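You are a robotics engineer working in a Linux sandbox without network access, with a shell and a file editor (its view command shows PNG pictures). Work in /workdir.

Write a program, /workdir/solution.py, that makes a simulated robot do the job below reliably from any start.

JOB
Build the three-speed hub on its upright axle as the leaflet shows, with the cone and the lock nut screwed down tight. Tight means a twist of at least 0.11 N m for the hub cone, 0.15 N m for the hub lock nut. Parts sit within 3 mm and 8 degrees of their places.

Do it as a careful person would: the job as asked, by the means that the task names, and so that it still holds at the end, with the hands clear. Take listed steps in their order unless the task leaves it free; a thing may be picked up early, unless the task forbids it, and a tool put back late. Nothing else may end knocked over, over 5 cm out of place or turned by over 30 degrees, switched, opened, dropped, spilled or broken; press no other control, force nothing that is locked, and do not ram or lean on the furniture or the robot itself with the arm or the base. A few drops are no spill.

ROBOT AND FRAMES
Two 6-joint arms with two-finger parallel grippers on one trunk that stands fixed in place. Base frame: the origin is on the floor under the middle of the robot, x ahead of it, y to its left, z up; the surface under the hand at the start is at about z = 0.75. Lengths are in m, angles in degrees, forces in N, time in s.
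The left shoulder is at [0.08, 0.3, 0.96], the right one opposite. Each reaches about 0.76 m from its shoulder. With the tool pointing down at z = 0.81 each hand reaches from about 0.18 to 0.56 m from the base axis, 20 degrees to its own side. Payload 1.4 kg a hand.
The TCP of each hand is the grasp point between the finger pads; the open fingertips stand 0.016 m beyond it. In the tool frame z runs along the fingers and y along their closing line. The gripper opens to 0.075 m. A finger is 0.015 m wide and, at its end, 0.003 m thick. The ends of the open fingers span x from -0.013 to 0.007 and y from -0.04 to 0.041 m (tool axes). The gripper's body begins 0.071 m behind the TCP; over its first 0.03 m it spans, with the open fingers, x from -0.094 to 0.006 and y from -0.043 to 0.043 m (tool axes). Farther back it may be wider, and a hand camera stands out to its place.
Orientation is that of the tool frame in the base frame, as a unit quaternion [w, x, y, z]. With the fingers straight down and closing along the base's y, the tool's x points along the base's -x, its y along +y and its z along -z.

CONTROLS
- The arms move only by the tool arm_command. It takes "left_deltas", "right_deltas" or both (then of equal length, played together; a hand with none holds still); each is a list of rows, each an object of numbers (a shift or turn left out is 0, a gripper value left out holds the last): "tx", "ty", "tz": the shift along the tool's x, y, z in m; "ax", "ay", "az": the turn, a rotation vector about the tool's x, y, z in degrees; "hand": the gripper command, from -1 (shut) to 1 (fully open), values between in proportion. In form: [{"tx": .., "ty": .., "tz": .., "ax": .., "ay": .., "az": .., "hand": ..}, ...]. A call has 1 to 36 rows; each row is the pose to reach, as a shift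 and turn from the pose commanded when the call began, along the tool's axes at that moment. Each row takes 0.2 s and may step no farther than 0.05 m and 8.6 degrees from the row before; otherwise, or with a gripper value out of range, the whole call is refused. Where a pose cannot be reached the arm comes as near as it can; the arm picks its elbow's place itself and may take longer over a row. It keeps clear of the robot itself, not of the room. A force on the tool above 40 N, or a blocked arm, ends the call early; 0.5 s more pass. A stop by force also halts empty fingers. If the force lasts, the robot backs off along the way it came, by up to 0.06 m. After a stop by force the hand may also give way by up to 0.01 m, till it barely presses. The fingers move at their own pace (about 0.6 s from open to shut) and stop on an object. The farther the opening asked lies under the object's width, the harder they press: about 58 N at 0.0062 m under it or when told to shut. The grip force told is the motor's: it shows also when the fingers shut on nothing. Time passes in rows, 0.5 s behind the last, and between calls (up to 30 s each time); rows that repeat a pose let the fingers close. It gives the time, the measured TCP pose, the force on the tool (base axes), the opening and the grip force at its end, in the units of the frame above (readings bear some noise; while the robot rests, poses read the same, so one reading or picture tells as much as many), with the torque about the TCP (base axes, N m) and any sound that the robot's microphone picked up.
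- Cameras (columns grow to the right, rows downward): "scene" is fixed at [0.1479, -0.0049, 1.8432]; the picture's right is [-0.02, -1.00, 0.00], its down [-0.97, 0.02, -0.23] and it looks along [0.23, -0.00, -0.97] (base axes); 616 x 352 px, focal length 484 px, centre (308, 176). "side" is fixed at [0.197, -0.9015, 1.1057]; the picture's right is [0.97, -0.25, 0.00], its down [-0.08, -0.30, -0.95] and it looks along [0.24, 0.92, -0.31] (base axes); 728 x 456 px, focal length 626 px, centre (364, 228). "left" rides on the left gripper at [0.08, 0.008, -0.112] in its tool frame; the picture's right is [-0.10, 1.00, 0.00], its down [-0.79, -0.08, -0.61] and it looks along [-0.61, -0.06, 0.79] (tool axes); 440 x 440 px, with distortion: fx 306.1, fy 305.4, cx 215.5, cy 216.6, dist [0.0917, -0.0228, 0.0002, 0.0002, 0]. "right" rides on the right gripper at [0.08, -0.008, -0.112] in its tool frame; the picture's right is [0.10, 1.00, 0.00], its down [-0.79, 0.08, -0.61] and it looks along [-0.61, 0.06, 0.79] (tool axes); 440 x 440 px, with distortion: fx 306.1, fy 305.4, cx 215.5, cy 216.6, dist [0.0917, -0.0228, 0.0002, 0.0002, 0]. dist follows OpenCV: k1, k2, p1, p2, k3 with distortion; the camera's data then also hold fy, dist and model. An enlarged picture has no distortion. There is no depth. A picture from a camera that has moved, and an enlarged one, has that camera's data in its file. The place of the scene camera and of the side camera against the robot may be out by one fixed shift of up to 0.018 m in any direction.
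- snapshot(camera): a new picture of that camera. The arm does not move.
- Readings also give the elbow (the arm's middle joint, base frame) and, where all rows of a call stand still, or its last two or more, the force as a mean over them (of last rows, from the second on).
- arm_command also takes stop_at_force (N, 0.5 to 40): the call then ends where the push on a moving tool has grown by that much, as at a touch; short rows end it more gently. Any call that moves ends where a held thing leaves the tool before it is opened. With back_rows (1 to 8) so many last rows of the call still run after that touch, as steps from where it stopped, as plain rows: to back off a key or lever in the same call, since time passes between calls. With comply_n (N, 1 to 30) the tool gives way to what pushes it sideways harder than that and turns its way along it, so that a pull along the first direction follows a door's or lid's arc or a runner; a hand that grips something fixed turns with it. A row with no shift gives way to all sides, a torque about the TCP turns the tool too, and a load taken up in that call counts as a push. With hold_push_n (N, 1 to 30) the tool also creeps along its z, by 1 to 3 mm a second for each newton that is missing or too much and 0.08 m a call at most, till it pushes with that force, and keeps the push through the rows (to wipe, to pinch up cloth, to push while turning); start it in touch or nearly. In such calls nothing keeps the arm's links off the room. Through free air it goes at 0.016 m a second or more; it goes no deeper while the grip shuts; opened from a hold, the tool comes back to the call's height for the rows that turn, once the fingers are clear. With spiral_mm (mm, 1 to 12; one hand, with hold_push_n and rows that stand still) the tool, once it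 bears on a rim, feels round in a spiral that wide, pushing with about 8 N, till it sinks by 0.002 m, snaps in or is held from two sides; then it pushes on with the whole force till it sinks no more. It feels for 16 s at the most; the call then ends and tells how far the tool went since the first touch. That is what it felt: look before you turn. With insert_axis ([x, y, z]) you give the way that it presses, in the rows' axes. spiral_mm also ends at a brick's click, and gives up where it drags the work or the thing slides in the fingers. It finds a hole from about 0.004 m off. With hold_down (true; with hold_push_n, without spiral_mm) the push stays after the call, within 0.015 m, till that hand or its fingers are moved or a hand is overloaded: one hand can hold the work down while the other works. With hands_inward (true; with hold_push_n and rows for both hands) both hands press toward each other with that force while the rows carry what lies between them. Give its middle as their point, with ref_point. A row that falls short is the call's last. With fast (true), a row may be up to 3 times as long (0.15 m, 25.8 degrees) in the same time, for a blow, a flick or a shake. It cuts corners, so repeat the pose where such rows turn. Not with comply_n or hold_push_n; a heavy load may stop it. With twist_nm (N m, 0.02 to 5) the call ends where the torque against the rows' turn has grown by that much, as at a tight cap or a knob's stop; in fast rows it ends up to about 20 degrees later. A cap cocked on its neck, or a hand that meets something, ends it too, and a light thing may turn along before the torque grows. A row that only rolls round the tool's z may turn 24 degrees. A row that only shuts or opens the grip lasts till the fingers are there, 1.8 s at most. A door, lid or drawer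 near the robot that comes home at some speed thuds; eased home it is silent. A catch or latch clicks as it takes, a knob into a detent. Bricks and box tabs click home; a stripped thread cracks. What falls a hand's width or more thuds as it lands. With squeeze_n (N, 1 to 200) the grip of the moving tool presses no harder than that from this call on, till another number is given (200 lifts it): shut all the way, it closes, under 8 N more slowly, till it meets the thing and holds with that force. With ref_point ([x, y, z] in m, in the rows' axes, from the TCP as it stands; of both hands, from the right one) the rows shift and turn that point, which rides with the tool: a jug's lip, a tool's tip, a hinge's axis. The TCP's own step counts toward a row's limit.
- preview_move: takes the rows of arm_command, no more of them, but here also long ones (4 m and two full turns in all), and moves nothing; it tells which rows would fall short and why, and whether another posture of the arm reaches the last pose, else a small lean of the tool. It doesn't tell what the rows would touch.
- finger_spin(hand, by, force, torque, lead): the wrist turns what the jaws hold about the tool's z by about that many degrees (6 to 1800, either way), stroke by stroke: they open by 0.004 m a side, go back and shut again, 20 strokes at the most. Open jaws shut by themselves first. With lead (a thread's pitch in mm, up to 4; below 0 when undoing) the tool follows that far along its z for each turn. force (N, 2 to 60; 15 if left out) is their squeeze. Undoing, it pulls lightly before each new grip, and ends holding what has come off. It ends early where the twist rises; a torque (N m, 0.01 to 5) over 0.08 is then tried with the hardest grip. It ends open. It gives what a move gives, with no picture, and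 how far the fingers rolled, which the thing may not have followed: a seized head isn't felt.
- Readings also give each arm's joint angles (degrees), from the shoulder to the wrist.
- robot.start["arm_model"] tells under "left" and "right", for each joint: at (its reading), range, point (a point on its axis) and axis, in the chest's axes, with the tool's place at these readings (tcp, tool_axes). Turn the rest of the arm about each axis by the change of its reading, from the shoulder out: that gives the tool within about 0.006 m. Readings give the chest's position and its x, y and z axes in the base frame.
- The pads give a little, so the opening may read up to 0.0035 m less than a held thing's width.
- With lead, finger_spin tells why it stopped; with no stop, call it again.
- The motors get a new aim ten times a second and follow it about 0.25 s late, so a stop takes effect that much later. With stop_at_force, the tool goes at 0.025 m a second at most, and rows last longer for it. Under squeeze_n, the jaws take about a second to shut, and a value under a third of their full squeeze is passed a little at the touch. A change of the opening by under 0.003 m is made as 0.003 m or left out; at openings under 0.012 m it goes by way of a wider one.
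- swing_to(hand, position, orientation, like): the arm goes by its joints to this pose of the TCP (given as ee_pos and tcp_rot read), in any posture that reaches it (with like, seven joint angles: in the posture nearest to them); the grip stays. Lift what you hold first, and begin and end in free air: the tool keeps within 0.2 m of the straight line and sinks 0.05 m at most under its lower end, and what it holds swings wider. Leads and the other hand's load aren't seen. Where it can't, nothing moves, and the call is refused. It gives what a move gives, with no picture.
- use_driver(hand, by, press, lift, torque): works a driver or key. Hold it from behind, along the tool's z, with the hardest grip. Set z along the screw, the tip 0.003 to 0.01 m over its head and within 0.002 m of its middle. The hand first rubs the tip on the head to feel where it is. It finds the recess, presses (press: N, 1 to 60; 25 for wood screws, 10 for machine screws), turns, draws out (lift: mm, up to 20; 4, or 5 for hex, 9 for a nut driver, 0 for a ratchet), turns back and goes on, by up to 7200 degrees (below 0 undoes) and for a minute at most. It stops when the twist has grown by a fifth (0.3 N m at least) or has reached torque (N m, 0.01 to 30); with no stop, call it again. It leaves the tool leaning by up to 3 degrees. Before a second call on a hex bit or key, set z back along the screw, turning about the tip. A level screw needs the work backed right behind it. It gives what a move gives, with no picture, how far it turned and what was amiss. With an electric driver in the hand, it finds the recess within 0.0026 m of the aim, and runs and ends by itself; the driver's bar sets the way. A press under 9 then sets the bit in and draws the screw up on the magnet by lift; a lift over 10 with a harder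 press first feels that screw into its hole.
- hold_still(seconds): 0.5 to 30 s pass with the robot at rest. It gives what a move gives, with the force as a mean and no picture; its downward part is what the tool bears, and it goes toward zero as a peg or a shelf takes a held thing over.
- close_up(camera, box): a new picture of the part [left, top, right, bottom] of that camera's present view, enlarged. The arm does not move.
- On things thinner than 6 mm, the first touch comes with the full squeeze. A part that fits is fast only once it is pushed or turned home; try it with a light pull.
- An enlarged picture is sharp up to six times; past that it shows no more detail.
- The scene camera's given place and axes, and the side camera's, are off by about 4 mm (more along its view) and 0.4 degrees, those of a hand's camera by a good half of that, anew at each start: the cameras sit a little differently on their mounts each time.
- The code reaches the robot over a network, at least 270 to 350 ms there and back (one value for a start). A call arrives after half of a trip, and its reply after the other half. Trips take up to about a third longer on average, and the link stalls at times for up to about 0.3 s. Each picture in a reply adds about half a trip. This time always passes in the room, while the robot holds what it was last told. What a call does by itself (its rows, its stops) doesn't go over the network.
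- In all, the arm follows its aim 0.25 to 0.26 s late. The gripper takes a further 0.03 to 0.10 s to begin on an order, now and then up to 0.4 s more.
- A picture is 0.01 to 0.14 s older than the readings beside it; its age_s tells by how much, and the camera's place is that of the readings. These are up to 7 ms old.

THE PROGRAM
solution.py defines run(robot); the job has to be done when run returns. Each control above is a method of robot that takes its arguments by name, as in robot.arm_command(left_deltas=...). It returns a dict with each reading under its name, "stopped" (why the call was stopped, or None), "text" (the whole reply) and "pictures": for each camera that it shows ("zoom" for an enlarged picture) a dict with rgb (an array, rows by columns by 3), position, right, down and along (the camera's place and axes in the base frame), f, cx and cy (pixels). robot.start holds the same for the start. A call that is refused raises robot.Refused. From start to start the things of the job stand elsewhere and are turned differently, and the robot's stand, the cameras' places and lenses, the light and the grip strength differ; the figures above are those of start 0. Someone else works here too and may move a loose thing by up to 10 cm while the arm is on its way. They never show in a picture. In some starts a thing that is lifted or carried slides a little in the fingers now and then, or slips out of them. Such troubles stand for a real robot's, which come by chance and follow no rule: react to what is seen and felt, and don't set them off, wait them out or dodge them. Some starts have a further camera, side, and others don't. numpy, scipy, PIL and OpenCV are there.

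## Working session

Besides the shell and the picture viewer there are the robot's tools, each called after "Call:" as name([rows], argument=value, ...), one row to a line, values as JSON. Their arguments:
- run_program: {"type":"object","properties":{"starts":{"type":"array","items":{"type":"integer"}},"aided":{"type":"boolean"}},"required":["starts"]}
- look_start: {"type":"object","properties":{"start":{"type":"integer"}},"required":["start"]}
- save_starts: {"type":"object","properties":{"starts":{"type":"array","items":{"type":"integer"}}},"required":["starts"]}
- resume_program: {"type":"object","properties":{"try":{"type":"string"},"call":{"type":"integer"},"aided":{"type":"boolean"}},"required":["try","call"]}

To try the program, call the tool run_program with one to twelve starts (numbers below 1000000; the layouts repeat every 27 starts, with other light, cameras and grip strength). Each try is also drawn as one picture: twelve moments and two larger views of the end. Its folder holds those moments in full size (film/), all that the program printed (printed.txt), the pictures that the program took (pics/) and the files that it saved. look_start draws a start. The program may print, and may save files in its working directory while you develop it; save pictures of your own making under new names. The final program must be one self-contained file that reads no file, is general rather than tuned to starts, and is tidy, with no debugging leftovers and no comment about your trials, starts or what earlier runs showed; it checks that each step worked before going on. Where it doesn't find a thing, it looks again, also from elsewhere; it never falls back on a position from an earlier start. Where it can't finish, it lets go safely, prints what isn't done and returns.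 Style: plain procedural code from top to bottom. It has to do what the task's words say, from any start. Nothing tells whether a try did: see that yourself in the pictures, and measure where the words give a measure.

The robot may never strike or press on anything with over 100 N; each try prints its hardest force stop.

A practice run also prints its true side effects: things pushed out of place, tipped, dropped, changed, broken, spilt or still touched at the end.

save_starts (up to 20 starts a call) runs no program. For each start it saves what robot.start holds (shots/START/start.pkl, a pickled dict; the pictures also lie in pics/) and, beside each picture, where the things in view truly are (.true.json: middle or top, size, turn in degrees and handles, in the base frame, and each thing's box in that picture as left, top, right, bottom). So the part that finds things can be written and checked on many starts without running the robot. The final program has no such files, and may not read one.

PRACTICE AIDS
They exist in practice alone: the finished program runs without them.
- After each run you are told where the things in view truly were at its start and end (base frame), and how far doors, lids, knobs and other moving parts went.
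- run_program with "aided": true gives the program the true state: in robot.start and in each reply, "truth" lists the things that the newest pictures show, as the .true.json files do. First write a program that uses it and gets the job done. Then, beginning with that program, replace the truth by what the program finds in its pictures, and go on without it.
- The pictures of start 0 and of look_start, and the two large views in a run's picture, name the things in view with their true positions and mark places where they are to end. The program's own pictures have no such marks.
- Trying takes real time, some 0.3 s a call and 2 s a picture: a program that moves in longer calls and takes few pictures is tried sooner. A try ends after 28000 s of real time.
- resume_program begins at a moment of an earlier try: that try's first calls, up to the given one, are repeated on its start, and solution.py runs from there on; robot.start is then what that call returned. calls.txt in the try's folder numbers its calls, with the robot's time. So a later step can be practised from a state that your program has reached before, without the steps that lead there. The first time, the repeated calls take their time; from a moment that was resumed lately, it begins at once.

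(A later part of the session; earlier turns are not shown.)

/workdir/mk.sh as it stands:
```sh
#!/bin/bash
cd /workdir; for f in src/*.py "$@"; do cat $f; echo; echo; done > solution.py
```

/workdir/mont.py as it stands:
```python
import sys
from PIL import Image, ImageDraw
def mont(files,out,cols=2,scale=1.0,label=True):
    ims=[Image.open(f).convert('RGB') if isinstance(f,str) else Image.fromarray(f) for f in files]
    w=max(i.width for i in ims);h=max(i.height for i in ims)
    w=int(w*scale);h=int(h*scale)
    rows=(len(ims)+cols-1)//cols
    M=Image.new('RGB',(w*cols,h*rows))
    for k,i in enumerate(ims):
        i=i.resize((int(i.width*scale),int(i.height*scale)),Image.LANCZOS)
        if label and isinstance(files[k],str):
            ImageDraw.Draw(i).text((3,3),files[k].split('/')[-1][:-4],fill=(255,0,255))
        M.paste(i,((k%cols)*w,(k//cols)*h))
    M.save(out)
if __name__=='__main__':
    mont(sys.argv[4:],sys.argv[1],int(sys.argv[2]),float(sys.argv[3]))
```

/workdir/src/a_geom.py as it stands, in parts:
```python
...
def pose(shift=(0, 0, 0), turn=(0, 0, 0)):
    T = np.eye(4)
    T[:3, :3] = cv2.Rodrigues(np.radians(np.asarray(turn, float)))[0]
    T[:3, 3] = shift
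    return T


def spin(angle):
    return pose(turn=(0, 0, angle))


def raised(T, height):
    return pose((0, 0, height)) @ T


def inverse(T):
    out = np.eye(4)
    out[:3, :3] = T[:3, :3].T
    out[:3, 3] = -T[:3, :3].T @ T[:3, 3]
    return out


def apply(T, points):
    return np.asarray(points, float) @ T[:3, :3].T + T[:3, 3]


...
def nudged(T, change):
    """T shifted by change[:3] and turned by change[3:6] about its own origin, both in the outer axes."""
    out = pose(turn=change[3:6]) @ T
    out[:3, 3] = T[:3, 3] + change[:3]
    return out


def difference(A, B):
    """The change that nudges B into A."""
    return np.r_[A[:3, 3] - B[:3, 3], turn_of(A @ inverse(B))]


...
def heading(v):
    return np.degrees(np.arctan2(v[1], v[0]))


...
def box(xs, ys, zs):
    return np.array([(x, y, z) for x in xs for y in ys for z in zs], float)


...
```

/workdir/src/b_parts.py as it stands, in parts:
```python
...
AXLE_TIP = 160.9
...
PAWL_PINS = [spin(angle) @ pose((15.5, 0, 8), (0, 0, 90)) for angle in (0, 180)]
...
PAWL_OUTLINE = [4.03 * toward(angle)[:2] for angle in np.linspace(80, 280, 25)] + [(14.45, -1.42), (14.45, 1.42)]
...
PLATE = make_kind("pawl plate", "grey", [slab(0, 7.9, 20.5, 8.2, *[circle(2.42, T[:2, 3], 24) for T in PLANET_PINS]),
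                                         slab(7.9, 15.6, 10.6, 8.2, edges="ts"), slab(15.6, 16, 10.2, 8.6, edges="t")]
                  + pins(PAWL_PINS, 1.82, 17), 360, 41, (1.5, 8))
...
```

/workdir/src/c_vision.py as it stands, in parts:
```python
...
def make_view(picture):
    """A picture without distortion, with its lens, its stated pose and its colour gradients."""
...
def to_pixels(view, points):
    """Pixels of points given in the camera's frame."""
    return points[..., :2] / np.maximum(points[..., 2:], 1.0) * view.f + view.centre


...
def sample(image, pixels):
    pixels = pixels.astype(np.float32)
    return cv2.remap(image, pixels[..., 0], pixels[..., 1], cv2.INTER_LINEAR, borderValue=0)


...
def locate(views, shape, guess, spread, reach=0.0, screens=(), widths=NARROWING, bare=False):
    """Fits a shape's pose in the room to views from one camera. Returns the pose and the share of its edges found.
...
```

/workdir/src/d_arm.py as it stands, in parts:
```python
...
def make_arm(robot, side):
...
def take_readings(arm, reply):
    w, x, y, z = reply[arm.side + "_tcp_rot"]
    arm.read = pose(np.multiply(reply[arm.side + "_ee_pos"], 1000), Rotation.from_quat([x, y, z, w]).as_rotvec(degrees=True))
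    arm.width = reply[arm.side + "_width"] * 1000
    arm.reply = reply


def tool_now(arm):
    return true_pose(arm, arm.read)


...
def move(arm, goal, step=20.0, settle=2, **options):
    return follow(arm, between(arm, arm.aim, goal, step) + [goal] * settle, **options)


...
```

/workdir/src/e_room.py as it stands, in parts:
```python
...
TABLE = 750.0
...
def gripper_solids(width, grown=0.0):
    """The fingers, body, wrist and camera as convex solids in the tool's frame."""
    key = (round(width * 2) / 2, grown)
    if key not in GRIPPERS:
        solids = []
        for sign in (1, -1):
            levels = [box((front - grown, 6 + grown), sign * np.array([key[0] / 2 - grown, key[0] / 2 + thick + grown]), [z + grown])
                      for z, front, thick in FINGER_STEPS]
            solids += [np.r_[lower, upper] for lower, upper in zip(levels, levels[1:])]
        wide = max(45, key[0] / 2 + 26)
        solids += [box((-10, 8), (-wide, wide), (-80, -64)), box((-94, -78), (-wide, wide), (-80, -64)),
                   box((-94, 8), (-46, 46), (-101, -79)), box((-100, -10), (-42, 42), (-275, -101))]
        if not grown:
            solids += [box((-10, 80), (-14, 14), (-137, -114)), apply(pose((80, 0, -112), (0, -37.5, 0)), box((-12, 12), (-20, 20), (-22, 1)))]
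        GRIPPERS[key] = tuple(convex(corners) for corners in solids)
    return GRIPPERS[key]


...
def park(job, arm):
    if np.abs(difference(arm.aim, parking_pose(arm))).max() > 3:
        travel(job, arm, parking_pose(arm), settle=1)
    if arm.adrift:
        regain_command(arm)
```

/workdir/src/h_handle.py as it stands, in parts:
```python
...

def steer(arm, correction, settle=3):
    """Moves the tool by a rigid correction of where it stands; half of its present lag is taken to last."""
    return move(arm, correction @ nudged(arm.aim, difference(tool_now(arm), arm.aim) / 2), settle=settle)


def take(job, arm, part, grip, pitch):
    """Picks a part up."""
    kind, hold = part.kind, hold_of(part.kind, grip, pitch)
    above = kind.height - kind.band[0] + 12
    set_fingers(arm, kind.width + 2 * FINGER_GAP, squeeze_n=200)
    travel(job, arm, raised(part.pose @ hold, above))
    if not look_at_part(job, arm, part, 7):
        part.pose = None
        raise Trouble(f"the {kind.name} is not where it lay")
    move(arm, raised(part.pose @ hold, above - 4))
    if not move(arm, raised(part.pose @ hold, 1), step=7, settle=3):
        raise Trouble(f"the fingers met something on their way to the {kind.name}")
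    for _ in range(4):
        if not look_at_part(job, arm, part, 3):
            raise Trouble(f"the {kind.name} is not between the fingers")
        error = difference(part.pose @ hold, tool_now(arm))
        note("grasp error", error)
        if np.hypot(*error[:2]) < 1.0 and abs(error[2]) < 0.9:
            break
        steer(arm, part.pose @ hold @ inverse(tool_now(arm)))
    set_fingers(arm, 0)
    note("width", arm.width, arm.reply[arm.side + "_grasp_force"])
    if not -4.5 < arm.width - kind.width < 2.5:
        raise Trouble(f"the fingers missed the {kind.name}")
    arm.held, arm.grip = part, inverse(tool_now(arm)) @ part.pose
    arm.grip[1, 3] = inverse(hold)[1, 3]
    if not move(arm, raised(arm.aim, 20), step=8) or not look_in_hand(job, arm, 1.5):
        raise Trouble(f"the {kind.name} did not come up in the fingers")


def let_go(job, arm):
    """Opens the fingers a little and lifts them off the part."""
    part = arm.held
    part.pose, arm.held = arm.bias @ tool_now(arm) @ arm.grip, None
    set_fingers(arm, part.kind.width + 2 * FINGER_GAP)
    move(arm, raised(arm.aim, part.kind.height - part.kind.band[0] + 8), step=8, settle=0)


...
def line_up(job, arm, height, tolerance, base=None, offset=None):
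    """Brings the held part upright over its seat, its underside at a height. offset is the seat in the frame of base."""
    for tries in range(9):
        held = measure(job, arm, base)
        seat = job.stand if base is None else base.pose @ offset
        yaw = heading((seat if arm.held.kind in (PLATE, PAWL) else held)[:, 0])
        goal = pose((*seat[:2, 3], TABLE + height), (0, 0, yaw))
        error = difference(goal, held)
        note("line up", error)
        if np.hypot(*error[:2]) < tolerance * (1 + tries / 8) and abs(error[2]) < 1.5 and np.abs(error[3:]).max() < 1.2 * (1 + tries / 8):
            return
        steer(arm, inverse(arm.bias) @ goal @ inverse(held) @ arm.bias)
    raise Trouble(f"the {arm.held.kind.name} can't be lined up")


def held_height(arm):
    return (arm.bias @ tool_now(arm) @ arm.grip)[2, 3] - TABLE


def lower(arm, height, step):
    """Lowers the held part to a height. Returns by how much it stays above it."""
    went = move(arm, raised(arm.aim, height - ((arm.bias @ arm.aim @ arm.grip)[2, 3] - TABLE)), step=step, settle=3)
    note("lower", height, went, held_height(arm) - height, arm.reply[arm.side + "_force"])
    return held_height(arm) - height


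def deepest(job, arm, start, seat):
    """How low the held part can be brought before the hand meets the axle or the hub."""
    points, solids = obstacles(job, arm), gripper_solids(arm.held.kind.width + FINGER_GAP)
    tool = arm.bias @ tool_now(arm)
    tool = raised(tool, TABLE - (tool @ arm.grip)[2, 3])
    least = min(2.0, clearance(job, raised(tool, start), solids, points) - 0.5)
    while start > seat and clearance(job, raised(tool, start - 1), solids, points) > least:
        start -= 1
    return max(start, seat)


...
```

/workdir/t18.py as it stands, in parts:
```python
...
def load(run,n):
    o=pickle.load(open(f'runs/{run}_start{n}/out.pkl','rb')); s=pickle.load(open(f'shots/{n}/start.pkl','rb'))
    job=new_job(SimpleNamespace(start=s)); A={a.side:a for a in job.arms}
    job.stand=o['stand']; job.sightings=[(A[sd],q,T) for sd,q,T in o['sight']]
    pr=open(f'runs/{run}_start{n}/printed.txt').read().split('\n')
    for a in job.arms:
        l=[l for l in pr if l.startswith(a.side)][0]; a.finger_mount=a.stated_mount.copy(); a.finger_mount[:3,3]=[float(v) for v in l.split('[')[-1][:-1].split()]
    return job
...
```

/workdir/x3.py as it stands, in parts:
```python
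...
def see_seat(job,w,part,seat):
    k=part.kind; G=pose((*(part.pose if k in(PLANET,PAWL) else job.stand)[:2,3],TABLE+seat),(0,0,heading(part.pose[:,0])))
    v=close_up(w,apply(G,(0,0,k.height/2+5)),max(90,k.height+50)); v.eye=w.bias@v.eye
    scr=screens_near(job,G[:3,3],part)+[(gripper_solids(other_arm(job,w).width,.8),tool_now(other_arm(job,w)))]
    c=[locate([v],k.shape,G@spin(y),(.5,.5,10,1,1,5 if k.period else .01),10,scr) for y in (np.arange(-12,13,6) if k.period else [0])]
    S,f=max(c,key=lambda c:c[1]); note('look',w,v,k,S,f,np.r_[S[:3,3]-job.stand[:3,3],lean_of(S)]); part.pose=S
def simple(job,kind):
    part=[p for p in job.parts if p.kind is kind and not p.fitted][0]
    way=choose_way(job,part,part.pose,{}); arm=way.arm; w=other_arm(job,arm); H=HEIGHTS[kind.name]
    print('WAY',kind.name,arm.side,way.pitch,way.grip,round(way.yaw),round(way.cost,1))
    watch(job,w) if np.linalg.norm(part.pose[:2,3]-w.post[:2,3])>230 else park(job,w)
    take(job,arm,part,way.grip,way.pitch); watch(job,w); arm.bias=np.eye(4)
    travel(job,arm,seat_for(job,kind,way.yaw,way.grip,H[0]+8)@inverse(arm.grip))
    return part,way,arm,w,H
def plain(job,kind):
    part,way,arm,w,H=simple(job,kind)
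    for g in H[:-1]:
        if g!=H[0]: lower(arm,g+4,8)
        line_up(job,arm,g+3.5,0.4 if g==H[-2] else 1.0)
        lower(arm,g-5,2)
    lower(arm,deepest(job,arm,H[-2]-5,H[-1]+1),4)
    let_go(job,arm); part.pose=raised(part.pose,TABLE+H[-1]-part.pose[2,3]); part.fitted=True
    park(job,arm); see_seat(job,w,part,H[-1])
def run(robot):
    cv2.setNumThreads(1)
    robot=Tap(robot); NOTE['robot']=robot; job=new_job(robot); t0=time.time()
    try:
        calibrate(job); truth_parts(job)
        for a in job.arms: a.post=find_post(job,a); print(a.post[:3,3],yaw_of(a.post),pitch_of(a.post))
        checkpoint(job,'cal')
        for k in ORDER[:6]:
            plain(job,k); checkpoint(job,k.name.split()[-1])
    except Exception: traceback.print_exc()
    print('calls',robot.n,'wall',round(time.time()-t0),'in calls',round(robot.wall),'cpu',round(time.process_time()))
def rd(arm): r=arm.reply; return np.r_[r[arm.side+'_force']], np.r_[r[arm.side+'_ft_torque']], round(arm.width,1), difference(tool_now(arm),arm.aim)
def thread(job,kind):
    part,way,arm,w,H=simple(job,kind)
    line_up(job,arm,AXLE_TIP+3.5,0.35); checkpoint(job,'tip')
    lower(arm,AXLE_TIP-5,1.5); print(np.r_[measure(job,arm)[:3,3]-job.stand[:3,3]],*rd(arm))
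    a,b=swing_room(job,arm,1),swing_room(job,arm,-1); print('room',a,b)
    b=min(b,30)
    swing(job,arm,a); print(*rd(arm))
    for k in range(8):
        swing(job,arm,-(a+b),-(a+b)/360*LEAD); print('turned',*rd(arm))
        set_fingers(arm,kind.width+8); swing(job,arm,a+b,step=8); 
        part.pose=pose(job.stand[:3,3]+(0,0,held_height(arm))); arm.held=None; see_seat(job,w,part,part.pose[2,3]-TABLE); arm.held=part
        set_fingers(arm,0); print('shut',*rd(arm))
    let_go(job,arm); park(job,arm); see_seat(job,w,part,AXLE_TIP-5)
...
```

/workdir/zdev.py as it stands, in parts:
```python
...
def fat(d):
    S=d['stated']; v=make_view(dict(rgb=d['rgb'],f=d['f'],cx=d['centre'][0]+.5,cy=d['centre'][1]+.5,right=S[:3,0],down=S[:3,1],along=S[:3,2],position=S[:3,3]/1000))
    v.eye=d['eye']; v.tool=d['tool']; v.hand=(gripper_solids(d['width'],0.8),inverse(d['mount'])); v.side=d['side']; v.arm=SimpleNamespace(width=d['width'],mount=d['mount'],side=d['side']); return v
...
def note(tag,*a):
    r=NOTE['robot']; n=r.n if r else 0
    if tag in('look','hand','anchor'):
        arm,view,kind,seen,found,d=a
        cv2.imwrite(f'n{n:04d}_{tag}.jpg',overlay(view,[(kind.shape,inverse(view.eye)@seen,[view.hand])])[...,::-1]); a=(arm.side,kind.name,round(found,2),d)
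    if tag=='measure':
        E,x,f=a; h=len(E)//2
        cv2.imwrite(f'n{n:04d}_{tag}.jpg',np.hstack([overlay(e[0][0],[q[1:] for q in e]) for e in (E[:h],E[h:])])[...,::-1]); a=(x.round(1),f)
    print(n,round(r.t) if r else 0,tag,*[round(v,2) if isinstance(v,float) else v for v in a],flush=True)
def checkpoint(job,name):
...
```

```bash
cd /workdir && python - <<'EOF'
import re
s=open('src/h_handle.py').read()
a=s.index('def steer('); b=s.index('def take(')
s=s[:a]+'''def steer(arm, goal, within=0.3, tries=6):
    """Brings the tool to a pose nearby, aiming past it as far as the joints' friction and the load ask."""
    log = []
    for k in range(tries + 1):
        error = difference(goal, tool_now(arm))
        log.append(error[:3])
        if k == tries or np.hypot(*error[:2]) < within and abs(error[2]) < 2 * within and np.abs(error[3:]).max() < 0.7:
            break
        error[3:] *= k == 0 or np.abs(error[3:]).max() > 0.7
        if not move(arm, nudged(arm.aim, error), step=4, settle=0):
            break
    note("steer", *np.round(log, 1), np.round(error[3:], 1))


'''+s[b:]
s=s.replace("steer(arm, part.pose @ hold @ inverse(tool_now(arm)))","steer(arm, part.pose @ hold, 0.5)")
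s=s.replace("steer(arm, inverse(arm.bias) @ goal @ inverse(held) @ arm.bias)","steer(arm, inverse(arm.bias) @ goal @ inverse(arm.grip), tolerance * 0.6)")
a=s.index('def lower('); b=s.index('def deepest(')
s=s[:a]+'''def lower(arm, height, step, guided=0.0, slack=12.0):
    """Lowers the held part to a height, kept on its line for the first guided millimetres. Tells whether it got there."""
    line, log = tool_now(arm) @ arm.grip, []
    while (left := held_height(arm) - height) > 0.7 and slack > 0:
        off = (line - tool_now(arm) @ arm.grip)[:3, 3]
        down = np.clip(left, 1.5, step)
        if not move(arm, nudged(arm.aim, np.r_[off[:2] * (off[2] < guided), -down, 0, 0, 0]), step=5, settle=0):
            return False
        slack -= down - (left - held_height(arm) + height)
        log.append(np.r_[-(line - tool_now(arm) @ arm.grip)[:2, 3], held_height(arm), arm.reply[arm.side + "_force"][2]])
    note("lower", height, *np.round(log, 1))
    return left <= 0.7


'''+s[b:]
open('src/h_handle.py','w').write(s)
s=open('src/e_room.py').read()
s=s.replace("box((-94, 8), (-46, 46), (-101, -79))","box((-94, 8), (-46, 46), (-101, -68))")
open('src/e_room.py','w').write(s)
s=open('x3.py').read()
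a=s.index('def plain('); b=s.index('def rd(')
s=s[:a]+'''def plain(job,kind):
    part,way,arm,w,H=simple(job,kind)
    for g in H[:-1]:
        if g!=H[0]: lower(arm,g+4,40)
        line_up(job,arm,g+3.5,0.5 if g==H[-2] else 1.2)
        lower(arm,g-5,3,4)
    lower(arm,deepest(job,arm,H[-2]-5,H[-1]-5),12)
    print('end',*rd(arm))
    let_go(job,arm); part.pose=raised(part.pose,TABLE+H[-1]-part.pose[2,3]); part.fitted=True
    park(job,arm); see_seat(job,w,part,H[-1])
'''+s[b:]
s=s.replace("lower(arm,AXLE_TIP-5,1.5);","lower(arm,AXLE_TIP-8,2,4);").replace("AXLE_TIP+3.5,0.35","AXLE_TIP+3.5,0.5")
open('x3.py','w').write(s)
s=open('zdev.py').read()
s=s.replace("    print(n,round(r.t) if r else 0,tag,*[round(v,2) if isinstance(v,float) else v for v in a],flush=True)","    import re\n    t=' '.join(str(round(v,2) if isinstance(v,float) else v) for v in a); t=re.sub(r' +',' ',t).replace('[ ','[').replace(' ]',']')\n    print(n,round(r.t) if r else 0,tag,t,file=LOG(),flush=True)")
s+='''
_LOG=[]
def LOG():
    if not _LOG: _LOG.append(open('log.txt','w'))
    return _LOG[0]
_print=print
def print(*a,**k):
    if 'file' in k: return _print(*a,**k)
    k.pop('flush',None); _print(*a,**k,file=LOG(),flush=True)
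'''
open('zdev.py','w').write(s)
EOF
sed -i 's/except Exception: traceback.print_exc()/except Exception: print(traceback.format_exc())/' x3.py; ./mk.sh zdev.py x3.py; python -c "import solution"
```

```text
(no output)
```

Call:
run_program(starts=[0,27])

```text
start 0: the program ran to its end; ended at 178 s after 132 calls; force stops 0; side effects: none; picture: runs/016_start0/film.png
truly, at the start (base frame, m): large hub ball cage middle [0.436, -0.236, 0.753], turned 66.0 degrees; sprocket driver middle [0.301, 0.285, 0.762], turned -131.0 degrees; brass ball ring middle [0.556, 0.297, 0.756], turned 57.0 degrees; red clutch spring middle [0.268, 0.03, 0.754], turned 122.0 degrees; sliding clutch middle [0.412, 0.287, 0.754], turned 44.0 degrees; planet carrier middle [0.233, -0.069, 0.764], turned 62.0 degrees; toothed gear ring middle [0.235, -0.295, 0.771], turned -39.0 degrees; pawl plate middle [0.338, -0.043, 0.759], turned -170.0 degrees; hub shell middle [0.467, -0.361, 0.792], turned -130.0 degrees; small hub ball cage middle [0.38, -0.239, 0.753], turned 103.0 degrees; green axle spacer middle [0.386, -0.397, 0.754], turned 79.0 degrees; planet gear middle [0.323, 0.028, 0.756], turned 55.0 degrees; planet gear middle [0.461, -0.018, 0.756], turned 50.0 degrees; planet gear middle [0.501, 0.117, 0.756], turned 83.0 degrees; blue pawl middle [0.289, -0.393, 0.755], turned 96.0 degrees; blue pawl middle [0.289, -0.09, 0.755], turned 168.0 degrees
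truly, at the end (base frame, m): large hub ball cage middle [0.395, -0.055, 0.782], turned 50.0 degrees; sprocket driver middle [0.295, 0.288, 0.762], turned -133.0 degrees; brass ball ring middle [0.556, 0.297, 0.756], turned 57.0 degrees; red clutch spring middle [0.268, 0.03, 0.754], turned 122.0 degrees; sliding clutch middle [0.412, 0.287, 0.754], turned 44.0 degrees; planet carrier middle [0.233, -0.069, 0.764], turned 62.0 degrees; toothed gear ring middle [0.235, -0.295, 0.771], turned -39.0 degrees; pawl plate middle [0.338, -0.043, 0.759], turned -170.0 degrees; hub shell middle [0.467, -0.361, 0.792], turned -130.0 degrees; small hub ball cage middle [0.38, -0.239, 0.753], turned 103.0 degrees; green axle spacer middle [0.386, -0.397, 0.754], turned 79.0 degrees; planet gear middle [0.323, 0.028, 0.756], turned 55.0 degrees; planet gear middle [0.461, -0.018, 0.756], turned 50.0 degrees; planet gear middle [0.501, 0.117, 0.756], turned 83.0 degrees; blue pawl middle [0.289, -0.393, 0.755], turned 96.0 degrees; blue pawl middle [0.289, -0.09, 0.755], turned 168.0 degrees

start 27: the program ran to its end; ended at 261 s after 175 calls; force stops 0; side effects: none; picture: runs/016_start27/film.png
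truly, at the start (base frame, m): large hub ball cage middle [0.436, -0.236, 0.753], turned 66.0 degrees; sprocket driver middle [0.301, 0.285, 0.762], turned -131.0 degrees; brass ball ring middle [0.556, 0.297, 0.756], turned 57.0 degrees; red clutch spring middle [0.268, 0.03, 0.754], turned 122.0 degrees; sliding clutch middle [0.412, 0.287, 0.754], turned 44.0 degrees; planet carrier middle [0.233, -0.069, 0.764], turned 62.0 degrees; toothed gear ring middle [0.235, -0.295, 0.771], turned -39.0 degrees; pawl plate middle [0.338, -0.043, 0.759], turned -170.0 degrees; hub shell middle [0.467, -0.361, 0.792], turned -130.0 degrees; small hub ball cage middle [0.38, -0.239, 0.753], turned 103.0 degrees; green axle spacer middle [0.386, -0.397, 0.754], turned 79.0 degrees; planet gear middle [0.323, 0.028, 0.756], turned 55.0 degrees; planet gear middle [0.461, -0.018, 0.756], turned 50.0 degrees; planet gear middle [0.501, 0.117, 0.756], turned 83.0 degrees; blue pawl middle [0.289, -0.393, 0.755], turned 96.0 degrees; blue pawl middle [0.289, -0.09, 0.755], turned 168.0 degrees
truly, at the end (base frame, m): large hub ball cage middle [0.436, -0.236, 0.753], turned 66.0 degrees; sprocket driver middle [0.301, 0.285, 0.762], turned -131.0 degrees; brass ball ring middle [0.556, 0.297, 0.756], turned 57.0 degrees; red clutch spring middle [0.268, 0.03, 0.754], turned 122.0 degrees; sliding clutch middle [0.412, 0.287, 0.754], turned 44.0 degrees; planet carrier middle [0.233, -0.069, 0.764], turned 62.0 degrees; toothed gear ring middle [0.235, -0.295, 0.771], turned -39.0 degrees; pawl plate middle [0.338, -0.043, 0.759], turned -170.0 degrees; hub shell middle [0.467, -0.361, 0.792], turned -130.0 degrees; small hub ball cage middle [0.38, -0.239, 0.753], turned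 103.0 degrees; green axle spacer middle [0.386, -0.397, 0.754], turned 79.0 degrees; planet gear middle [0.323, 0.028, 0.756], turned 55.0 degrees; planet gear middle [0.461, -0.018, 0.756], turned 50.0 degrees; planet gear middle [0.501, 0.117, 0.756], turned 83.0 degrees; blue pawl middle [0.289, -0.393, 0.755], turned 96.0 degrees; blue pawl middle [0.289, -0.09, 0.755], turned 168.0 degrees
```

```bash
cd /workdir; cut -c1-330 runs/016_start0/log.txt; echo ======; cut -c1-330 runs/016_start27/log.txt
```

```text
[ 234.32 -181.45 1020.34] 36.74169496322651 32.0
[ 260.59  100.69 1019.06] -46.47555066342599 32.0
CHECKPOINT cal call 60 t 79.5
WAY large ball cage right 40 320 7 2.4
63 86 anchor left stand 0.78 [-0.44 -0.8 -0.34 0.1 0.08 -0.06]
66 91 look right large ball cage 0.62 [0.11 0.73 0.01 -0.12 -0.13 -0.]
69 95 look right large ball cage 0.63 [0.1 -0.13 0.32 -0.07 -0.18 -0.]
69 95 grasp error [0. 0.87 -1.25 0.08 0.19 0.25]
70 97 steer [0. 0.9 -1.3] [0.4 0.2 -0.1] [0.2 -0.2 0.3]
71 97 look right large ball cage 0.63 [0.06 0.35 -0.11 -0.08 -0.2 -0.]
71 97 grasp error [0.46 0.55 -0.17 0.16 -0.16 0.26]
72 99 width 24.2 57.9
74 100 hand right large ball cage 0.6 [-1.03 -0.62 0.52 0.01 -0.15 -0.]
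77 107 measure [-0. 0. -0. 0.1 0.2 0. 0.2 0.8 0.1 -0.1 -0.2 -0.1] [0.59 0.69 0.56 0.78]
77 107 line up [0.7 -0.22 -6.71 -0.18 -0.08 -0.]
79 110 steer [1.2 -0. -6.8] [-0.2 -0.7 0.3] [-0.5 -0.2 0.6] [0.1 -0.3 0.1]
81 110 measure [0.3 0. -0.1 0. -0.1 -0. -0.9 0.9 0.3 -0.1 -0.2 -0.1] [0.6 0.5 0.56 0.81]
81 110 line up [-0.27 -1.37 0.62 0.03 -0.15 0.]
86 117 steer [0.1 -1.1 0.4] [0.8 0.3 1.6] [0.7 0.3 1.6] [-1. -0. -0.5] [-0.3 -0.6 -0.5] [-0.3 -0.5 -0.4] [0.1 -0.2 0.1]
88 117 measure [-0.1 -0. 0. 0. 0. 0. 0.2 0. -0.2 -0.2 -0.2 -0.2] [0.59 0.51 0.55 0.82]
88 117 line up [-0.9 -1.02 -0.11 0.13 -0.14 0.]
92 122 lower 155.9 [-0.3 1.1 164.1 -2.2] [0.5 -1.3 161.5 3.7] [-0. -1.6 158.9 0.] [-0.7 -1.6 156.4 0.8]
95 127 lower 96.3 [0.3 0.9 115.3 1.7] [1. 1.9 97.4 1.3] [1.3 1.4 95.5 0.3]
97 127 measure [-0.4 -0.1 0.1 -0.1 0.2 -0. 1. -0. -0.8 -0.2 -0.5 -0.3] [0.54 0.65 0.59 0.85]
97 127 line up [-2.12 -0.42 0.89 0.18 -0.14 -0.]
103 135 steer [-1.6 -0.2 1.] [0.5 0.8 2.8] [0.9 1.2 2.3] [-0.2 -1. 0.1] [-0.5 -0.6 -0.] [-1.2 0.3 -0.4] [0.6 -0.9 -0.4] [0.4 -0.4 -0.]
105 135 measure [0.1 0. -0.1 -0. -0. -0. 0.6 -0.9 -0.1 -0.2 -0.4 -0.2] [0.54 0.67 0.6 0.88]
105 135 line up [-0.37 0.17 -0.01 0.47 -0.49 0.]
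109 140 lower 87.3 [-0.8 -1.1 94.1 -0.6] [0.1 0.4 94. 0.6] [-0.2 -0.6 91. 2.1] [0.3 -0.4 88. 1.1]
111 143 lower 58.3 [0.3 0.7 78.8 5.2] [1.5 -0.6 77.6 11.7]
end [-2.3  1.5 11.7] [-0.14  0.27  0.03] 24.2 [ 1.01 -1.14 15.78 -0.17 -0.79  0.02]
115 151 look left large ball cage 0.76 [0.45 0.44 28.32 0.82]
CHECKPOINT cage call 115 t 151.1
WAY sprocket driver left 40 200 -16 3.2
118 158 anchor right stand 0.77 [0.03 1.37 0.2 -0.05 0.07 0.07]
121 165 look left sprocket driver 0.59 [1.79 2.47 0.26 0.08 -0.46 0.04]
124 169 look left sprocket driver 0.6 [-0.07 0.61 0.55 0.11 -0.55 0.09]
124 169 grasp error [-0.26 0.37 -1.4 0.06 0.45 0.24]
129 175 steer [-0.3 0.4 -1.4] [1.8 -0.6 0.5] [-0.9 -0.3 -0.3] [-0.8 0.7 -0.2] [-0.7 0.7 -0.2] [-0.1 -0. -0.1] [-0.1 -0.2 -0.2]
130 175 look left sprocket driver 0.61 [0.23 -0.49 -0.13 0.09 -0.58 -0.1]
130 175 grasp error [0.12 -0.49 -0.25 -0.07 -0.24 -0.3]
131 177 width 30.7 58.0
   [call 132 arm_command] stopped=stopped in row 5 (left hand): the held thing left the tool; the commanded pose is now the measured one ['stopped in row 5 (left hand): the held thing left the tool; the commanded pose is now the measured one']
Traceback (most recent call last):
  File "solution.py", line 1287, in run
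    plain(job,k); checkpoint(job,k.name.split()[-1])
    ~~~~~^^^^^^^
  File "solution.py", line 1254, in plain
    part,way,arm,w,H=simple(job,kind)
                     ~~~~~~^^^^^^^^^^
  File "solution.py", line 1250, in simple
    take(job,arm,part,way.grip,way.pitch); watch(job,w); arm.bias=np.eye(4)
    ~~~~^^^^^^^^^^^^^^^^^^^^^^^^^^^^^^^^^
  File "solution.py", line 1026, in take
    raise Trouble(f"the {kind.name} did not come up in the fingers")
<run_path>.Trouble: the sprocket driver did not come up in the fingers

calls 132 wall 137 in calls 121 cpu 17
======
[ 237.42 -176.45 1015.78] 36.783833085256504 32.0
[ 259.26  103.3  1020.74] -46.41014113637817 32.0
CHECKPOINT cal call 60 t 78.7
WAY hub cone right 30 30 7 2.2
63 84 anchor left stand 0.82 [-0.55 -0.32 -0.56 0.13 0.11 -0.05]
66 90 look right hub cone 0.52 [-1.41 0.84 -0.15 -0.18 0.11 -0.]
69 94 look right hub cone 0.55 [-0.32 0.06 -0.5 -0.26 0.21 -0.]
69 94 grasp error [-2.27 0.03 -6.37 -0.08 0.07 0.13]
70 96 steer [-2.3 0. -6.4] [-0.2 0.2 0.4] [-0.1 0.1 0.]
71 96 look right hub cone 0.57 [-0.37 0.03 0.24 -0.29 0.21 0.]
71 96 grasp error [-0.56 0.21 0.62 -0.05 0.08 0.03]
72 98 width 23.8 58.3
74 100 hand right hub cone 0.55 [2.35 1.61 -1.04 0.69 -0.24 0.]
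77 106 measure [-0.8 -0.1 0.4 -0.1 0.4 0. 0. 0.5 0.6 -0.1 -0.2 -0.2] [0.59 0.53 0.66 0.82]
77 106 line up [1.51 0.38 -3.91 0.03 -1.09 -0.]
80 110 steer [1.8 0.3 -4.4] [-0.6 0.1 -0.1] [0.1 -0.5 0.] [-0. -0.2 -0.1] [0. -0.1 0.3]
82 110 measure [-0.2 -0. 0.1 -0.1 0. 0. -0.1 0.2 -0.1 -0.1 -0.3 -0.1] [0.57 0.41 0.63 0.88]
82 110 line up [-0.5 -0.36 0.54 0.08 -0.18 -0.]
88 118 steer [0.2 -0.3 -0.1] [0.1 0. 2.5] [-0.4 0.7 2.3] [0.5 0. 1.3] [-0.1 -0.4 -0.2] [-0.1 -0.4 -0.3] [-0.4 0.3 -1.4] [0.2 0.3 0.]
90 118 measure [0. -0. -0. 0. -0. -0. 0. -0.1 0. -0.1 -0.2 -0.1] [0.57 0.44 0.63 0.86]
90 118 line up [-0.91 -0.21 -0.81 0.15 0.25 0.]
96 125 steer [-0.4 0.4 -1.4] [0.1 0.3 -0.8] [-0.2 0.8 -0.8] [0.7 -0.6 -0.6] [-0. 0.3 -0.9] [0.4 -0.6 -1.] [-0.7 0.2 -0.3] [-0. 0.2 -0.1]
98 125 measure [-0.1 -0. 0. -0.1 0. 0. -0.7 1. -0.1 -0.2 -0.2 -0.3] [0.57 0.44 0.64 0.88]
98 125 line up [-0.65 -0.54 0.12 0.09 0.12 0.]
104 132 steer [0. -0.8 -0.2] [0. -0.8 -0.2] [0.3 0.3 1.3] [0.2 0.3 1.2] [0.9 -1.1 0.9] [-0.8 1. 0.4] [-0.8 0.2 -0.2] [0.1 0.2 0.]
106 132 measure [0.2 0. -0.1 -0. -0.1 -0. -0.1 -0.3 0.7 -0.2 -0.4 -0.] [0.56 0.45 0.63 0.88]
106 132 line up [-1.46 0.34 -0.26 0.15 0.27 0.]
112 140 steer [-0.8 0.4 -0.8] [0.7 0.3 -0.9] [0. 0.1 -1.5] [-0.1 0.2 -1.1] [-0.1 0.2 -1.1] [0.2 -1.2 -1.1] [-0.6 0.2 -0.1] [-0.2 0.1 -0.]
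114 140 measure [-0.3 -0.1 0.2 0. 0.1 0. 0.2 0.5 -0.2 -0.1 -0.4 0.1] [0.57 0.48 0.62 0.88]
114 140 line up [-1.04 -0.69 0.64 -0.22 -0.08 0.]
118 145 steer [-0.4 -0.2 -0.] [0.2 0.1 1.6] [0.5 -0.4 1.3] [-0.2 -0.2 0.4] [-0. 0.1 0.2] [-0.1 -0.2 0.]
120 145 measure [-0.1 -0. 0. -0. 0.1 -0. -0. 0.5 -0. -0.2 -0.4 0.1] [0.57 0.45 0.66 0.89]
120 145 line up [-0.53 -0.15 0.89 -0.05 -0.24 -0.]
CHECKPOINT tip call 120 t 145.2
128 155 lower 152.9 [-0.1 0.2 164. -0.4] [-0.1 -0. 162.5 0.6] [0. 0.2 161.5 0.7] [-0.3 -0. 160.5 2.4] [-0.1 -0.1 160.3 1.8] [-0.1 -0.2 160.3 3.1] [-0.4 -0.4 155. 2.3] [-0.2 -0.4 151.8 0.4]
130 155 measure [-0.4 -0.1 0.2 -0.1 0.2 0. 0.5 0. -0.5 -0.3 -0.3 -0.4] [0.52 0.51 0.65 0.88]
[  0.27  -0.13 151.02] [-0.5  0.8  0.4] [-0.05  0.02 -0.01] 23.8 [-1.63  0.14  1.93 -0.17  0.14  0.14]
room 75 66
[-1.9 -0.5 -0.8] [-0.02 -0.04 -0.04] 23.8 [-1.28  0.03 -1.05 -0.21  0.01 -0.05]
turned [-2.2 -2.9 -1.2] [0.05 0.03 0.06] 23.8 [-2.29  1.79 -0.8   0.84  0.68  0.18]
135 169 look left hub cone 0.23 [0.22 0.27 145.04 1.09]
shut [-0.6 -0.3 -0.8] [ 0.03  0.01 -0.02] 9.1 [-1.89  0.65  0.32  0.14  0.21 -0.24]
turned [-0.1 -3.2 -1.6] [0.18 0.11 0.5 ] 9.1 [-0.35  1.68  0.86  0.1   0.71  2.66]
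140 181 look left hub cone 0.22 [0.07 0.14 144.68 1.92]
shut [-1.7 -0.9 -0.1] [-0.03  0.13 -0.02] 9.1 [-1.58  0.94  0.57  0.22  0.24 -0.06]
turned [-2.  -6.2  0.3] [0.29 0.17 0.44] 9.1 [-0.05  1.58  0.83  0.32  0.78  2.35]
145 192 look left hub cone 0.31 [0.17 0.44 144.55 1.92]
shut [-1.6 -0.6 -0.4] [0.04 0.04 0.  ] 9.1 [-1.68  0.64  0.32  0.22  0.24 -0.06]
turned [ 0.1 -1.7  0.5] [0.1  0.12 0.51] 9.1 [-0.35  1.47  0.94  0.32  0.55  2.62]
150 204 look left hub cone 0.26 [0.14 0.43 144.56 1.64]
shut [-1.7 -0.1  0.3] [-0.04  0.15 -0.01] 9.1 [-1.89  0.44  0.34  0.38  0.05 -0.02]
turned [-2.2 -5.  -1.1] [0.15 0.06 0.41] 9.1 [-0.72  1.55  0.97  0.07  0.57  2.18]
155 216 look left hub cone 0.28 [0.36 0.31 144.02 0.75]
shut [-2.1  0.2 -0.2] [-0.14  0.15 -0.06] 9.1 [-1.58  0.73  0.48  0.29  0.15 -0.08]
turned [ 0.1 -3.8  0.4] [0.12 0.21 0.52] 9.1 [0.06 1.26 1.11 0.33 0.44 2.52]
160 228 look left hub cone 0.23 [0.3 0.28 144.04 0.33]
shut [-0.9 -0.3  0.4] [ 0.    0.09 -0.01] 9.1 [-1.88  0.52  0.22  0.11  0.15 -0.  ]
turned [-0.8 -4.2 -0.8] [0.14 0.15 0.39] 9.1 [-1.13  1.95  0.76  0.21  0.69  2.22]
165 240 look left hub cone 0.25 [0.2 0.24 144.5 1.11]
shut [0.  0.  0.4] [-0.02  0.16 -0.03] 9.1 [-1.78  0.91  0.26  0.29  0.16 -0.08]
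turned [-2.3 -5.5  0.9] [0.15 0.16 0.4 ] 9.1 [-0.12  1.64  0.7   0.1   0.71  2.19]
170 252 look left hub cone 0.59 [0.63 0.44 133.94 0.97]
shut [-0.6 -0.1  0.6] [ 0.02  0.17 -0.06] 9.1 [-1.77  0.31  0.19 -0.04  0.15 -0.01]
175 260 look left hub cone 0.17 [0.58 0.56 149.06 0.95]
calls 175 wall 181 in calls 167 cpu 15
```

```bash
cd /workdir && ls runs/016_start0/*.jpg | tail -5; python mont.py tmp/a.png 3 0.9 runs/016_start0/n0130_look.jpg runs/016_start27/n0170_look.jpg runs/016_start27/n0175_look.jpg  runs/016_start0/n0115_look.jpg; cat > t31.py <<'EOF'
from dev import *
D=pickle.load(open('tmp/db.pkl','rb'))
for j in range(6):
    out=[]
    for S in D:
        Q=D[S][1][:,j]; st=np.arange(.02,.4,.0002); sc=np.abs(np.exp(2j*np.pi*Q[None]/st[:,None]).mean(1)); out.append((round(st[sc.argmax()],4),round(sc.max(),2)))
    print(j,out)
EOF
python t31.py
```

```text
runs/016_start0/n0115_look.jpg
runs/016_start0/n0118_anchor.jpg
runs/016_start0/n0121_look.jpg
runs/016_start0/n0124_look.jpg
runs/016_start0/n0130_look.jpg
0 [(np.float64(0.0536), np.float64(0.3)), (np.float64(0.0256), np.float64(0.27)), (np.float64(0.0234), np.float64(0.27))]
1 [(np.float64(0.057), np.float64(0.32)), (np.float64(0.0296), np.float64(0.27)), (np.float64(0.0598), np.float64(0.34))]
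2 [(np.float64(0.2108), np.float64(0.35)), (np.float64(0.1138), np.float64(0.31)), (np.float64(0.0212), np.float64(0.32))]
3 [(np.float64(0.3748), np.float64(0.31)), (np.float64(0.0454), np.float64(0.39)), (np.float64(0.187), np.float64(0.32))]
4 [(np.float64(0.1102), np.float64(0.33)), (np.float64(0.11), np.float64(0.34)), (np.float64(0.0236), np.float64(0.3))]
5 [(np.float64(0.04), np.float64(0.3)), (np.float64(0.1222), np.float64(0.32)), (np.float64(0.0208), np.float64(0.3))]
```

View /workdir/tmp/a.png

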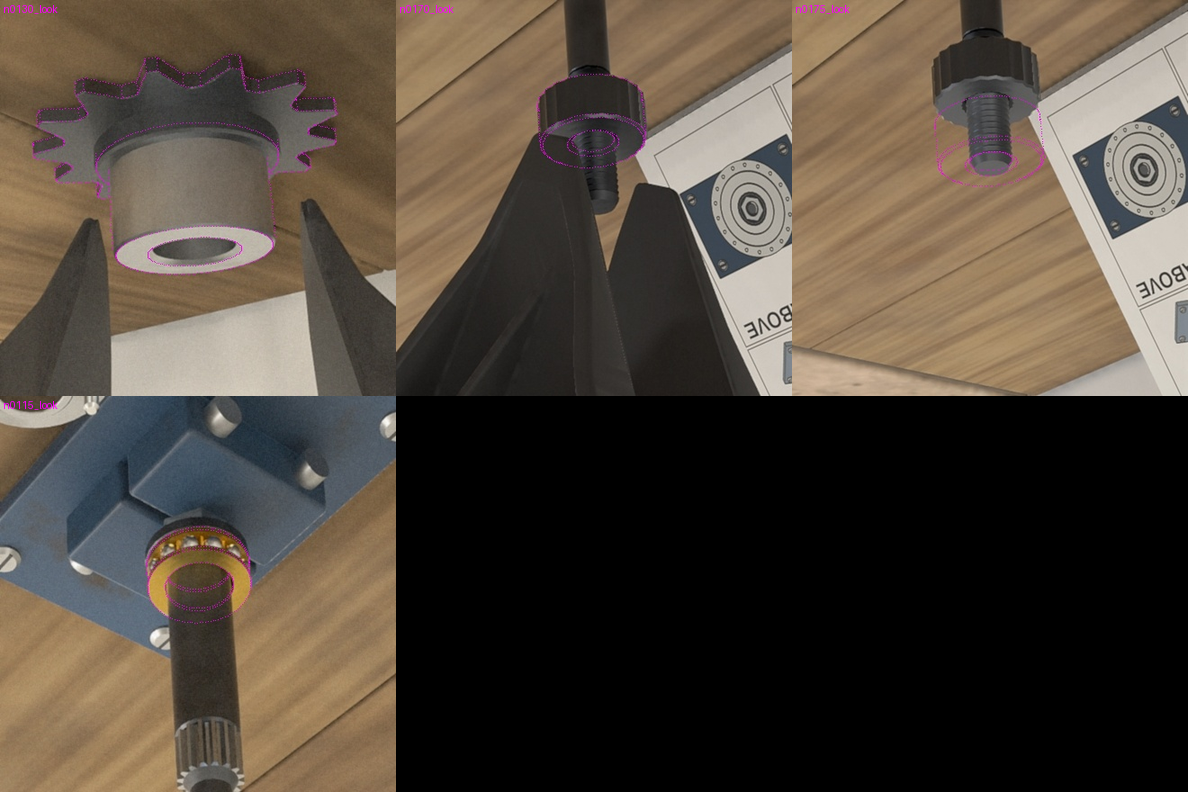

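```bash
cd /workdir && cat > t32.py <<'EOF'
from dev import *
np.set_printoptions(precision=4)
for S in (0,1,3,27,5):
    st=pickle.load(open(f'shots/{S}/start.pkl','rb')); R=SimpleNamespace(start=st)
    for side in ('right','left'):
        a=make_arm(R,side); take_readings(a,st)
        print(S,side,difference(a.read,a.home),a.stated_mount[:3,3],(inverse(a.read)@make_view(st['pictures'][side]).stated)[:3,3])
print(st['arm_model']['left']); print(st.keys())
EOF
python t32.py
```

```text
0 right [ 0.      0.1    -0.1     0.0114 -0.0227  0.0631] [  79.2013   -6.6249 -112.4467] [  79.163    -6.6159 -112.5794]
0 left [ 0.      0.1     0.      0.0087  0.0116 -0.0458] [  80.291     7.3375 -112.1346] [  80.3185    7.1899 -112.1182]
1 right [ 0.      0.      0.     -0.0631  0.0573  0.0111] [  78.7385   -8.7884 -112.1372] [  78.8523   -8.8954 -112.0487]
1 left [-0.1     0.1    -0.1    -0.0057  0.0342 -0.046 ] [  79.1254    8.6773 -112.2193] [  79.1       8.5021 -112.2716]
3 right [-0.1    -0.1    -0.2     0.0003  0.0572 -0.0489] [  80.961    -8.0648 -112.2514] [  80.9649   -8.035  -112.3696]
3 left [-0.1    -0.     -0.1    -0.0914  0.0493  0.0744] [  79.1862    7.2053 -112.0593] [  79.1712    7.1286 -112.1044]
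27 right [ 0.     -0.1    -0.2     0.0228  0.0055  0.0574] [  78.547    -6.8678 -112.4787] [  78.5644   -6.6425 -112.6725]
27 left [-0.2    -0.3    -0.1    -0.0572 -0.0116 -0.0517] [  80.5666    7.8362 -112.3309] [  80.3509    7.9509 -112.455 ]
5 right [ 0.1     0.1    -0.3    -0.0056 -0.0058 -0.0573] [  79.4534   -9.1174 -112.3762] [  79.5318   -9.3097 -112.683 ]
5 left [0.     0.2    0.1    0.0573 0.0458 0.006 ] [  78.6396    8.3518 -112.1969] [  78.7291    8.2709 -112.0268]
{'at': [-0.22, 26.92, 0.0, 93.12, 59.57, 90.29, -0.22], 'range': [[-148.0, 173.0], [-88.0, 118.0], [0.0, 0.0], [2.0, 175.0], [-88.0, 88.0], [2.0, 178.0], [-118.0, 118.0]], 'point': [[0.06, 0.3, -0.0409], [0.08, 0.3001, 0.0], [0.08, 0.3001, 0.0], [0.1995, 0.3005, 0.2354], [0.4416, 0.3014, 0.1647], [0.4816, 0.3016, 0.091], [0.4424, 0.3016, 0.0554]], 'axis': [[0.0, 0.0, -1.0], [-0.0038, 1.0, 0.0], [0.0, 0.0, 0.0], [-0.0038, 1.0, 0.0], [-0.0038, 1.0, 0.0], [1.0, 0.0038, 0.0068], [-0.0068, -0.005, 1.0]], 'slides': [False, False, False, False, False, False, False], 'tcp': [0.3993, 0.3023, -0.0759], 'tool_axes': [[-1.0, 0.0001, -0.0068], [0.0001, 1.0, 0.005], [0.0068, 0.005, -1.0]]}
dict_keys(['stopped', 'text', 't', 'left_ee_pos', 'left_tcp_rot', 'left_force', 'left_ft_torque', 'left_width', 'left_grasp_force', 'left_joint angles', 'left_elbow', 'right_ee_pos', 'right_tcp_rot', 'right_force', 'right_ft_torque', 'right_width', 'right_grasp_force', 'right_joint angles', 'right_elbow', 'chest position', 'chest axes', 'pictures', 'arm_model'])
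```

```bash
cd /workdir && cat > t33.py <<'EOF'
from dev import *
exec(open('zdev.py').read().split('_LOG=[]')[0])
O=pickle.load(open('runs/012_start0/out.pkl','rb'))
print(type(O), O.keys() if isinstance(O,dict) else (len(O),[type(x) for x in O[0]]))
EOF
python t33.py; cat x2.py | head -40; cat t25.py; ls tmp | head -80
```

```text
<class 'dict'> dict_keys(['views', 'stand', 'grey'])
def run(robot):
    cv2.setNumThreads(1)
    robot=Tap(robot); job=new_job(robot); out=dict(views=[]); t0=time.time()
    try:
        T=pickle.load(open('/workdir/tmp/truth0.pkl','rb'))
        for t in T:
            k=SimpleNamespace(name=t['name'],radius=max(t['size'][:2])*500,height=t['size'][2]*1000); k.studs=studs(k.radius,k.height,0)
            job.parts.append(SimpleNamespace(kind=k,pose=pose((t['centre'][0]*1000,t['centre'][1]*1000,750),(0,0,t['yaw']))))
        calibrate(job)
        job.walls.append(convex(box((0,1200),(job.stand[1,3]+480,1200),(0,2000))))
        r=fit_flaws(job)*(0.7,0.7,0.7,.15,.15,.15)
        print('t',robot.t,'n',len(r),'rms',r.std(0),'stand',job.stand[:2,3],round(heading(job.stand[:,0]),2))
        for a in job.arms: print(a.side,a.flaws,a.mount[:3,3])
        out['stand']=job.stand; out['grey']={a.side:a.grey for a in job.arms}
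        job.walls.append(convex(box((620,1200),(-130,330),(0,1020))))
        for arm in job.arms:
            set_fingers(arm,40)
            for part in sorted(job.parts,key=lambda p:p.pose[1,3]):
                c=apply(part.pose,(0,0,part.kind.height/2))
                if c[1]*arm.outward<0: continue
                n=0
                for turn,pitch,rise in ((0,-5,-.5),(-35,18,-.25),(35,32,-.2),(-70,10,-.3),(70,10,-.3),(0,30,-.4),(0,42,-.3),(-80,25,-.3),(80,25,-.3)):
                    G=viewpoint(arm,c,bearing(arm,c)+turn,pitch,215+part.kind.height*.6,rise)
                    if n>=3+(part.kind.name in('pawl plate','toothed gear ring','planet carrier','hub shell')) or not reaches(arm,G) or clearance(job,G,gripper_solids(40),obstacles(job,arm))<15 or not plan_route(job,arm,arm.aim,G): continue
                    try: travel(job,arm,G); n+=1
                    except Trouble as e: print(e,arm.aim[:3,3],(arm.aim@arm.mount)[:3,3]); continue
                    out['views'].append((part.kind.name,part.pose,slim(close_up(arm,c,np.hypot(2*part.kind.radius,part.kind.height)+14))))
            park(job,arm)
    except Exception: traceback.print_exc()
    pickle.dump(out,open('out.pkl','wb')); print('calls',robot.n,'wall',round(time.time()-t0),'in calls',round(robot.wall),'cpu',round(time.process_time()),len(out['views']))
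from dev import *
o=pickle.load(open('runs/012_start0/out.pkl','rb'))
exec(open('zdev.py').read())
for name,K in NAMES.items():
    r=[]
    for n,P,v in o['views']:
        if n!=name: continue
        v=fat(v); P=pose((-2.3,3.2,0))@P
        yaws=np.arange(0,K.period,min(K.period/4,8)) if K.period else [0]
        c=[locate([v],K.shape,P@spin(y),(5,5,1.5,.3,.3,4),reach=9,widths=(.6,)) for y in yaws]
        c=[locate([v],K.shape,T,(3,3,3,.3,.3,4)) for T,_ in sorted(c,key=lambda c:-c[1])[:3]]
        T,f=max(c,key=lambda c:c[1]); r.append(np.r_[T[:3,3]-P[:3,3],f])
    print(K.name,len(K.studs),*np.round(r[:4],1))
a.png
b.png
c.png
d.png
db.pkl
db0.pkl
fit_brass.pkl
fit_cageL.pkl
fit_cageS.pkl
fit_carrier.pkl
fit_clutch.pkl
fit_cone.pkl
fit_driver.pkl
fit_nut.pkl
fit_pawl.pkl
fit_planet.pkl
fit_plate.pkl
fit_ring.pkl
fit_shell.pkl
fit_spacer.pkl
fit_spring.pkl
leaf0.png
leaf1.png
leaf10.png
leaf11.png
leaf12.png
leaf13.png
leaf14.png
leaf15.png
leaf16.png
leaf17.png
leaf2.png
leaf3.png
leaf4.png
leaf5.png
leaf6.png
leaf7.png
leaf8.png
leaf9.png
obs7.pkl
stand.pkl
stand2.pkl
truth0.pkl
```

```bash
cd /workdir && cat > t33.py <<'EOF'
from dev import *
exec(open('zdev.py').read().split('_LOG=[]')[0])
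o=pickle.load(open('runs/012_start0/out.pkl','rb'))
ims=[]
for n,P,v in o['views']:
    if n!='pawl plate': continue
    v=fat(v); K=PLATE; P=pose((-2.3,3.2,0))@P
    c=[locate([v],K.shape,P@spin(y),(5,5,1.5,.3,.3,4),reach=9,widths=(.6,)) for y in range(0,360,8)]
    c=[locate([v],K.shape,T,(3,3,3,.3,.3,4)) for T,_ in sorted(c,key=lambda c:-c[1])[:6]]
    T,f=max(c,key=lambda c:c[1]); print([(round(heading(T[:,0])),round(f,3)) for T,f in c])
    # rectified at z=8 and z=14
    for z in (8,):
        g=np.mgrid[24:-24:-.1,-24:24:.1]; pts=np.stack([g[1],g[0],np.full_like(g[0],z)],-1)
        im=sample(v.rgb,to_pixels(v,apply(inverse(v.eye)@T,pts)))
        for Q in PAWL_PINS:
            for d in (0,8):
                L=apply(Q@spin(d),np.c_[np.array(PAWL_OUTLINE),np.zeros(len(PAWL_OUTLINE))])[:,:2]
                cv2.polylines(im,[np.round(np.c_[L[:,0]+24,24-L[:,1]]*10).astype(np.int32)],True,(255,0,255) if d else (0,255,255),1)
        ims.append(im)
mont(ims+[np.array(__import__('PIL.Image').Image.open(f'tmp/leaf{k}.png').convert('RGB').resize((480,480))) for k in (10,11)],'tmp/a.png',3)
EOF
python t33.py
```

```text
[(-170, 0.727), (10, 0.667), (10, 0.667), (70, 0.652), (70, 0.65), (-50, 0.647)]
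[(-170, 0.749), (-170, 0.749), (-170, 0.749), (11, 0.698), (11, 0.7), (-152, 0.638)]
[(-170, 0.736), (10, 0.677), (10, 0.676), (70, 0.654), (-157, 0.632), (-162, 0.627)]
[(-170, 0.701), (10, 0.658), (10, 0.659), (-50, 0.635), (-170, 0.699), (-170, 0.7)]
```

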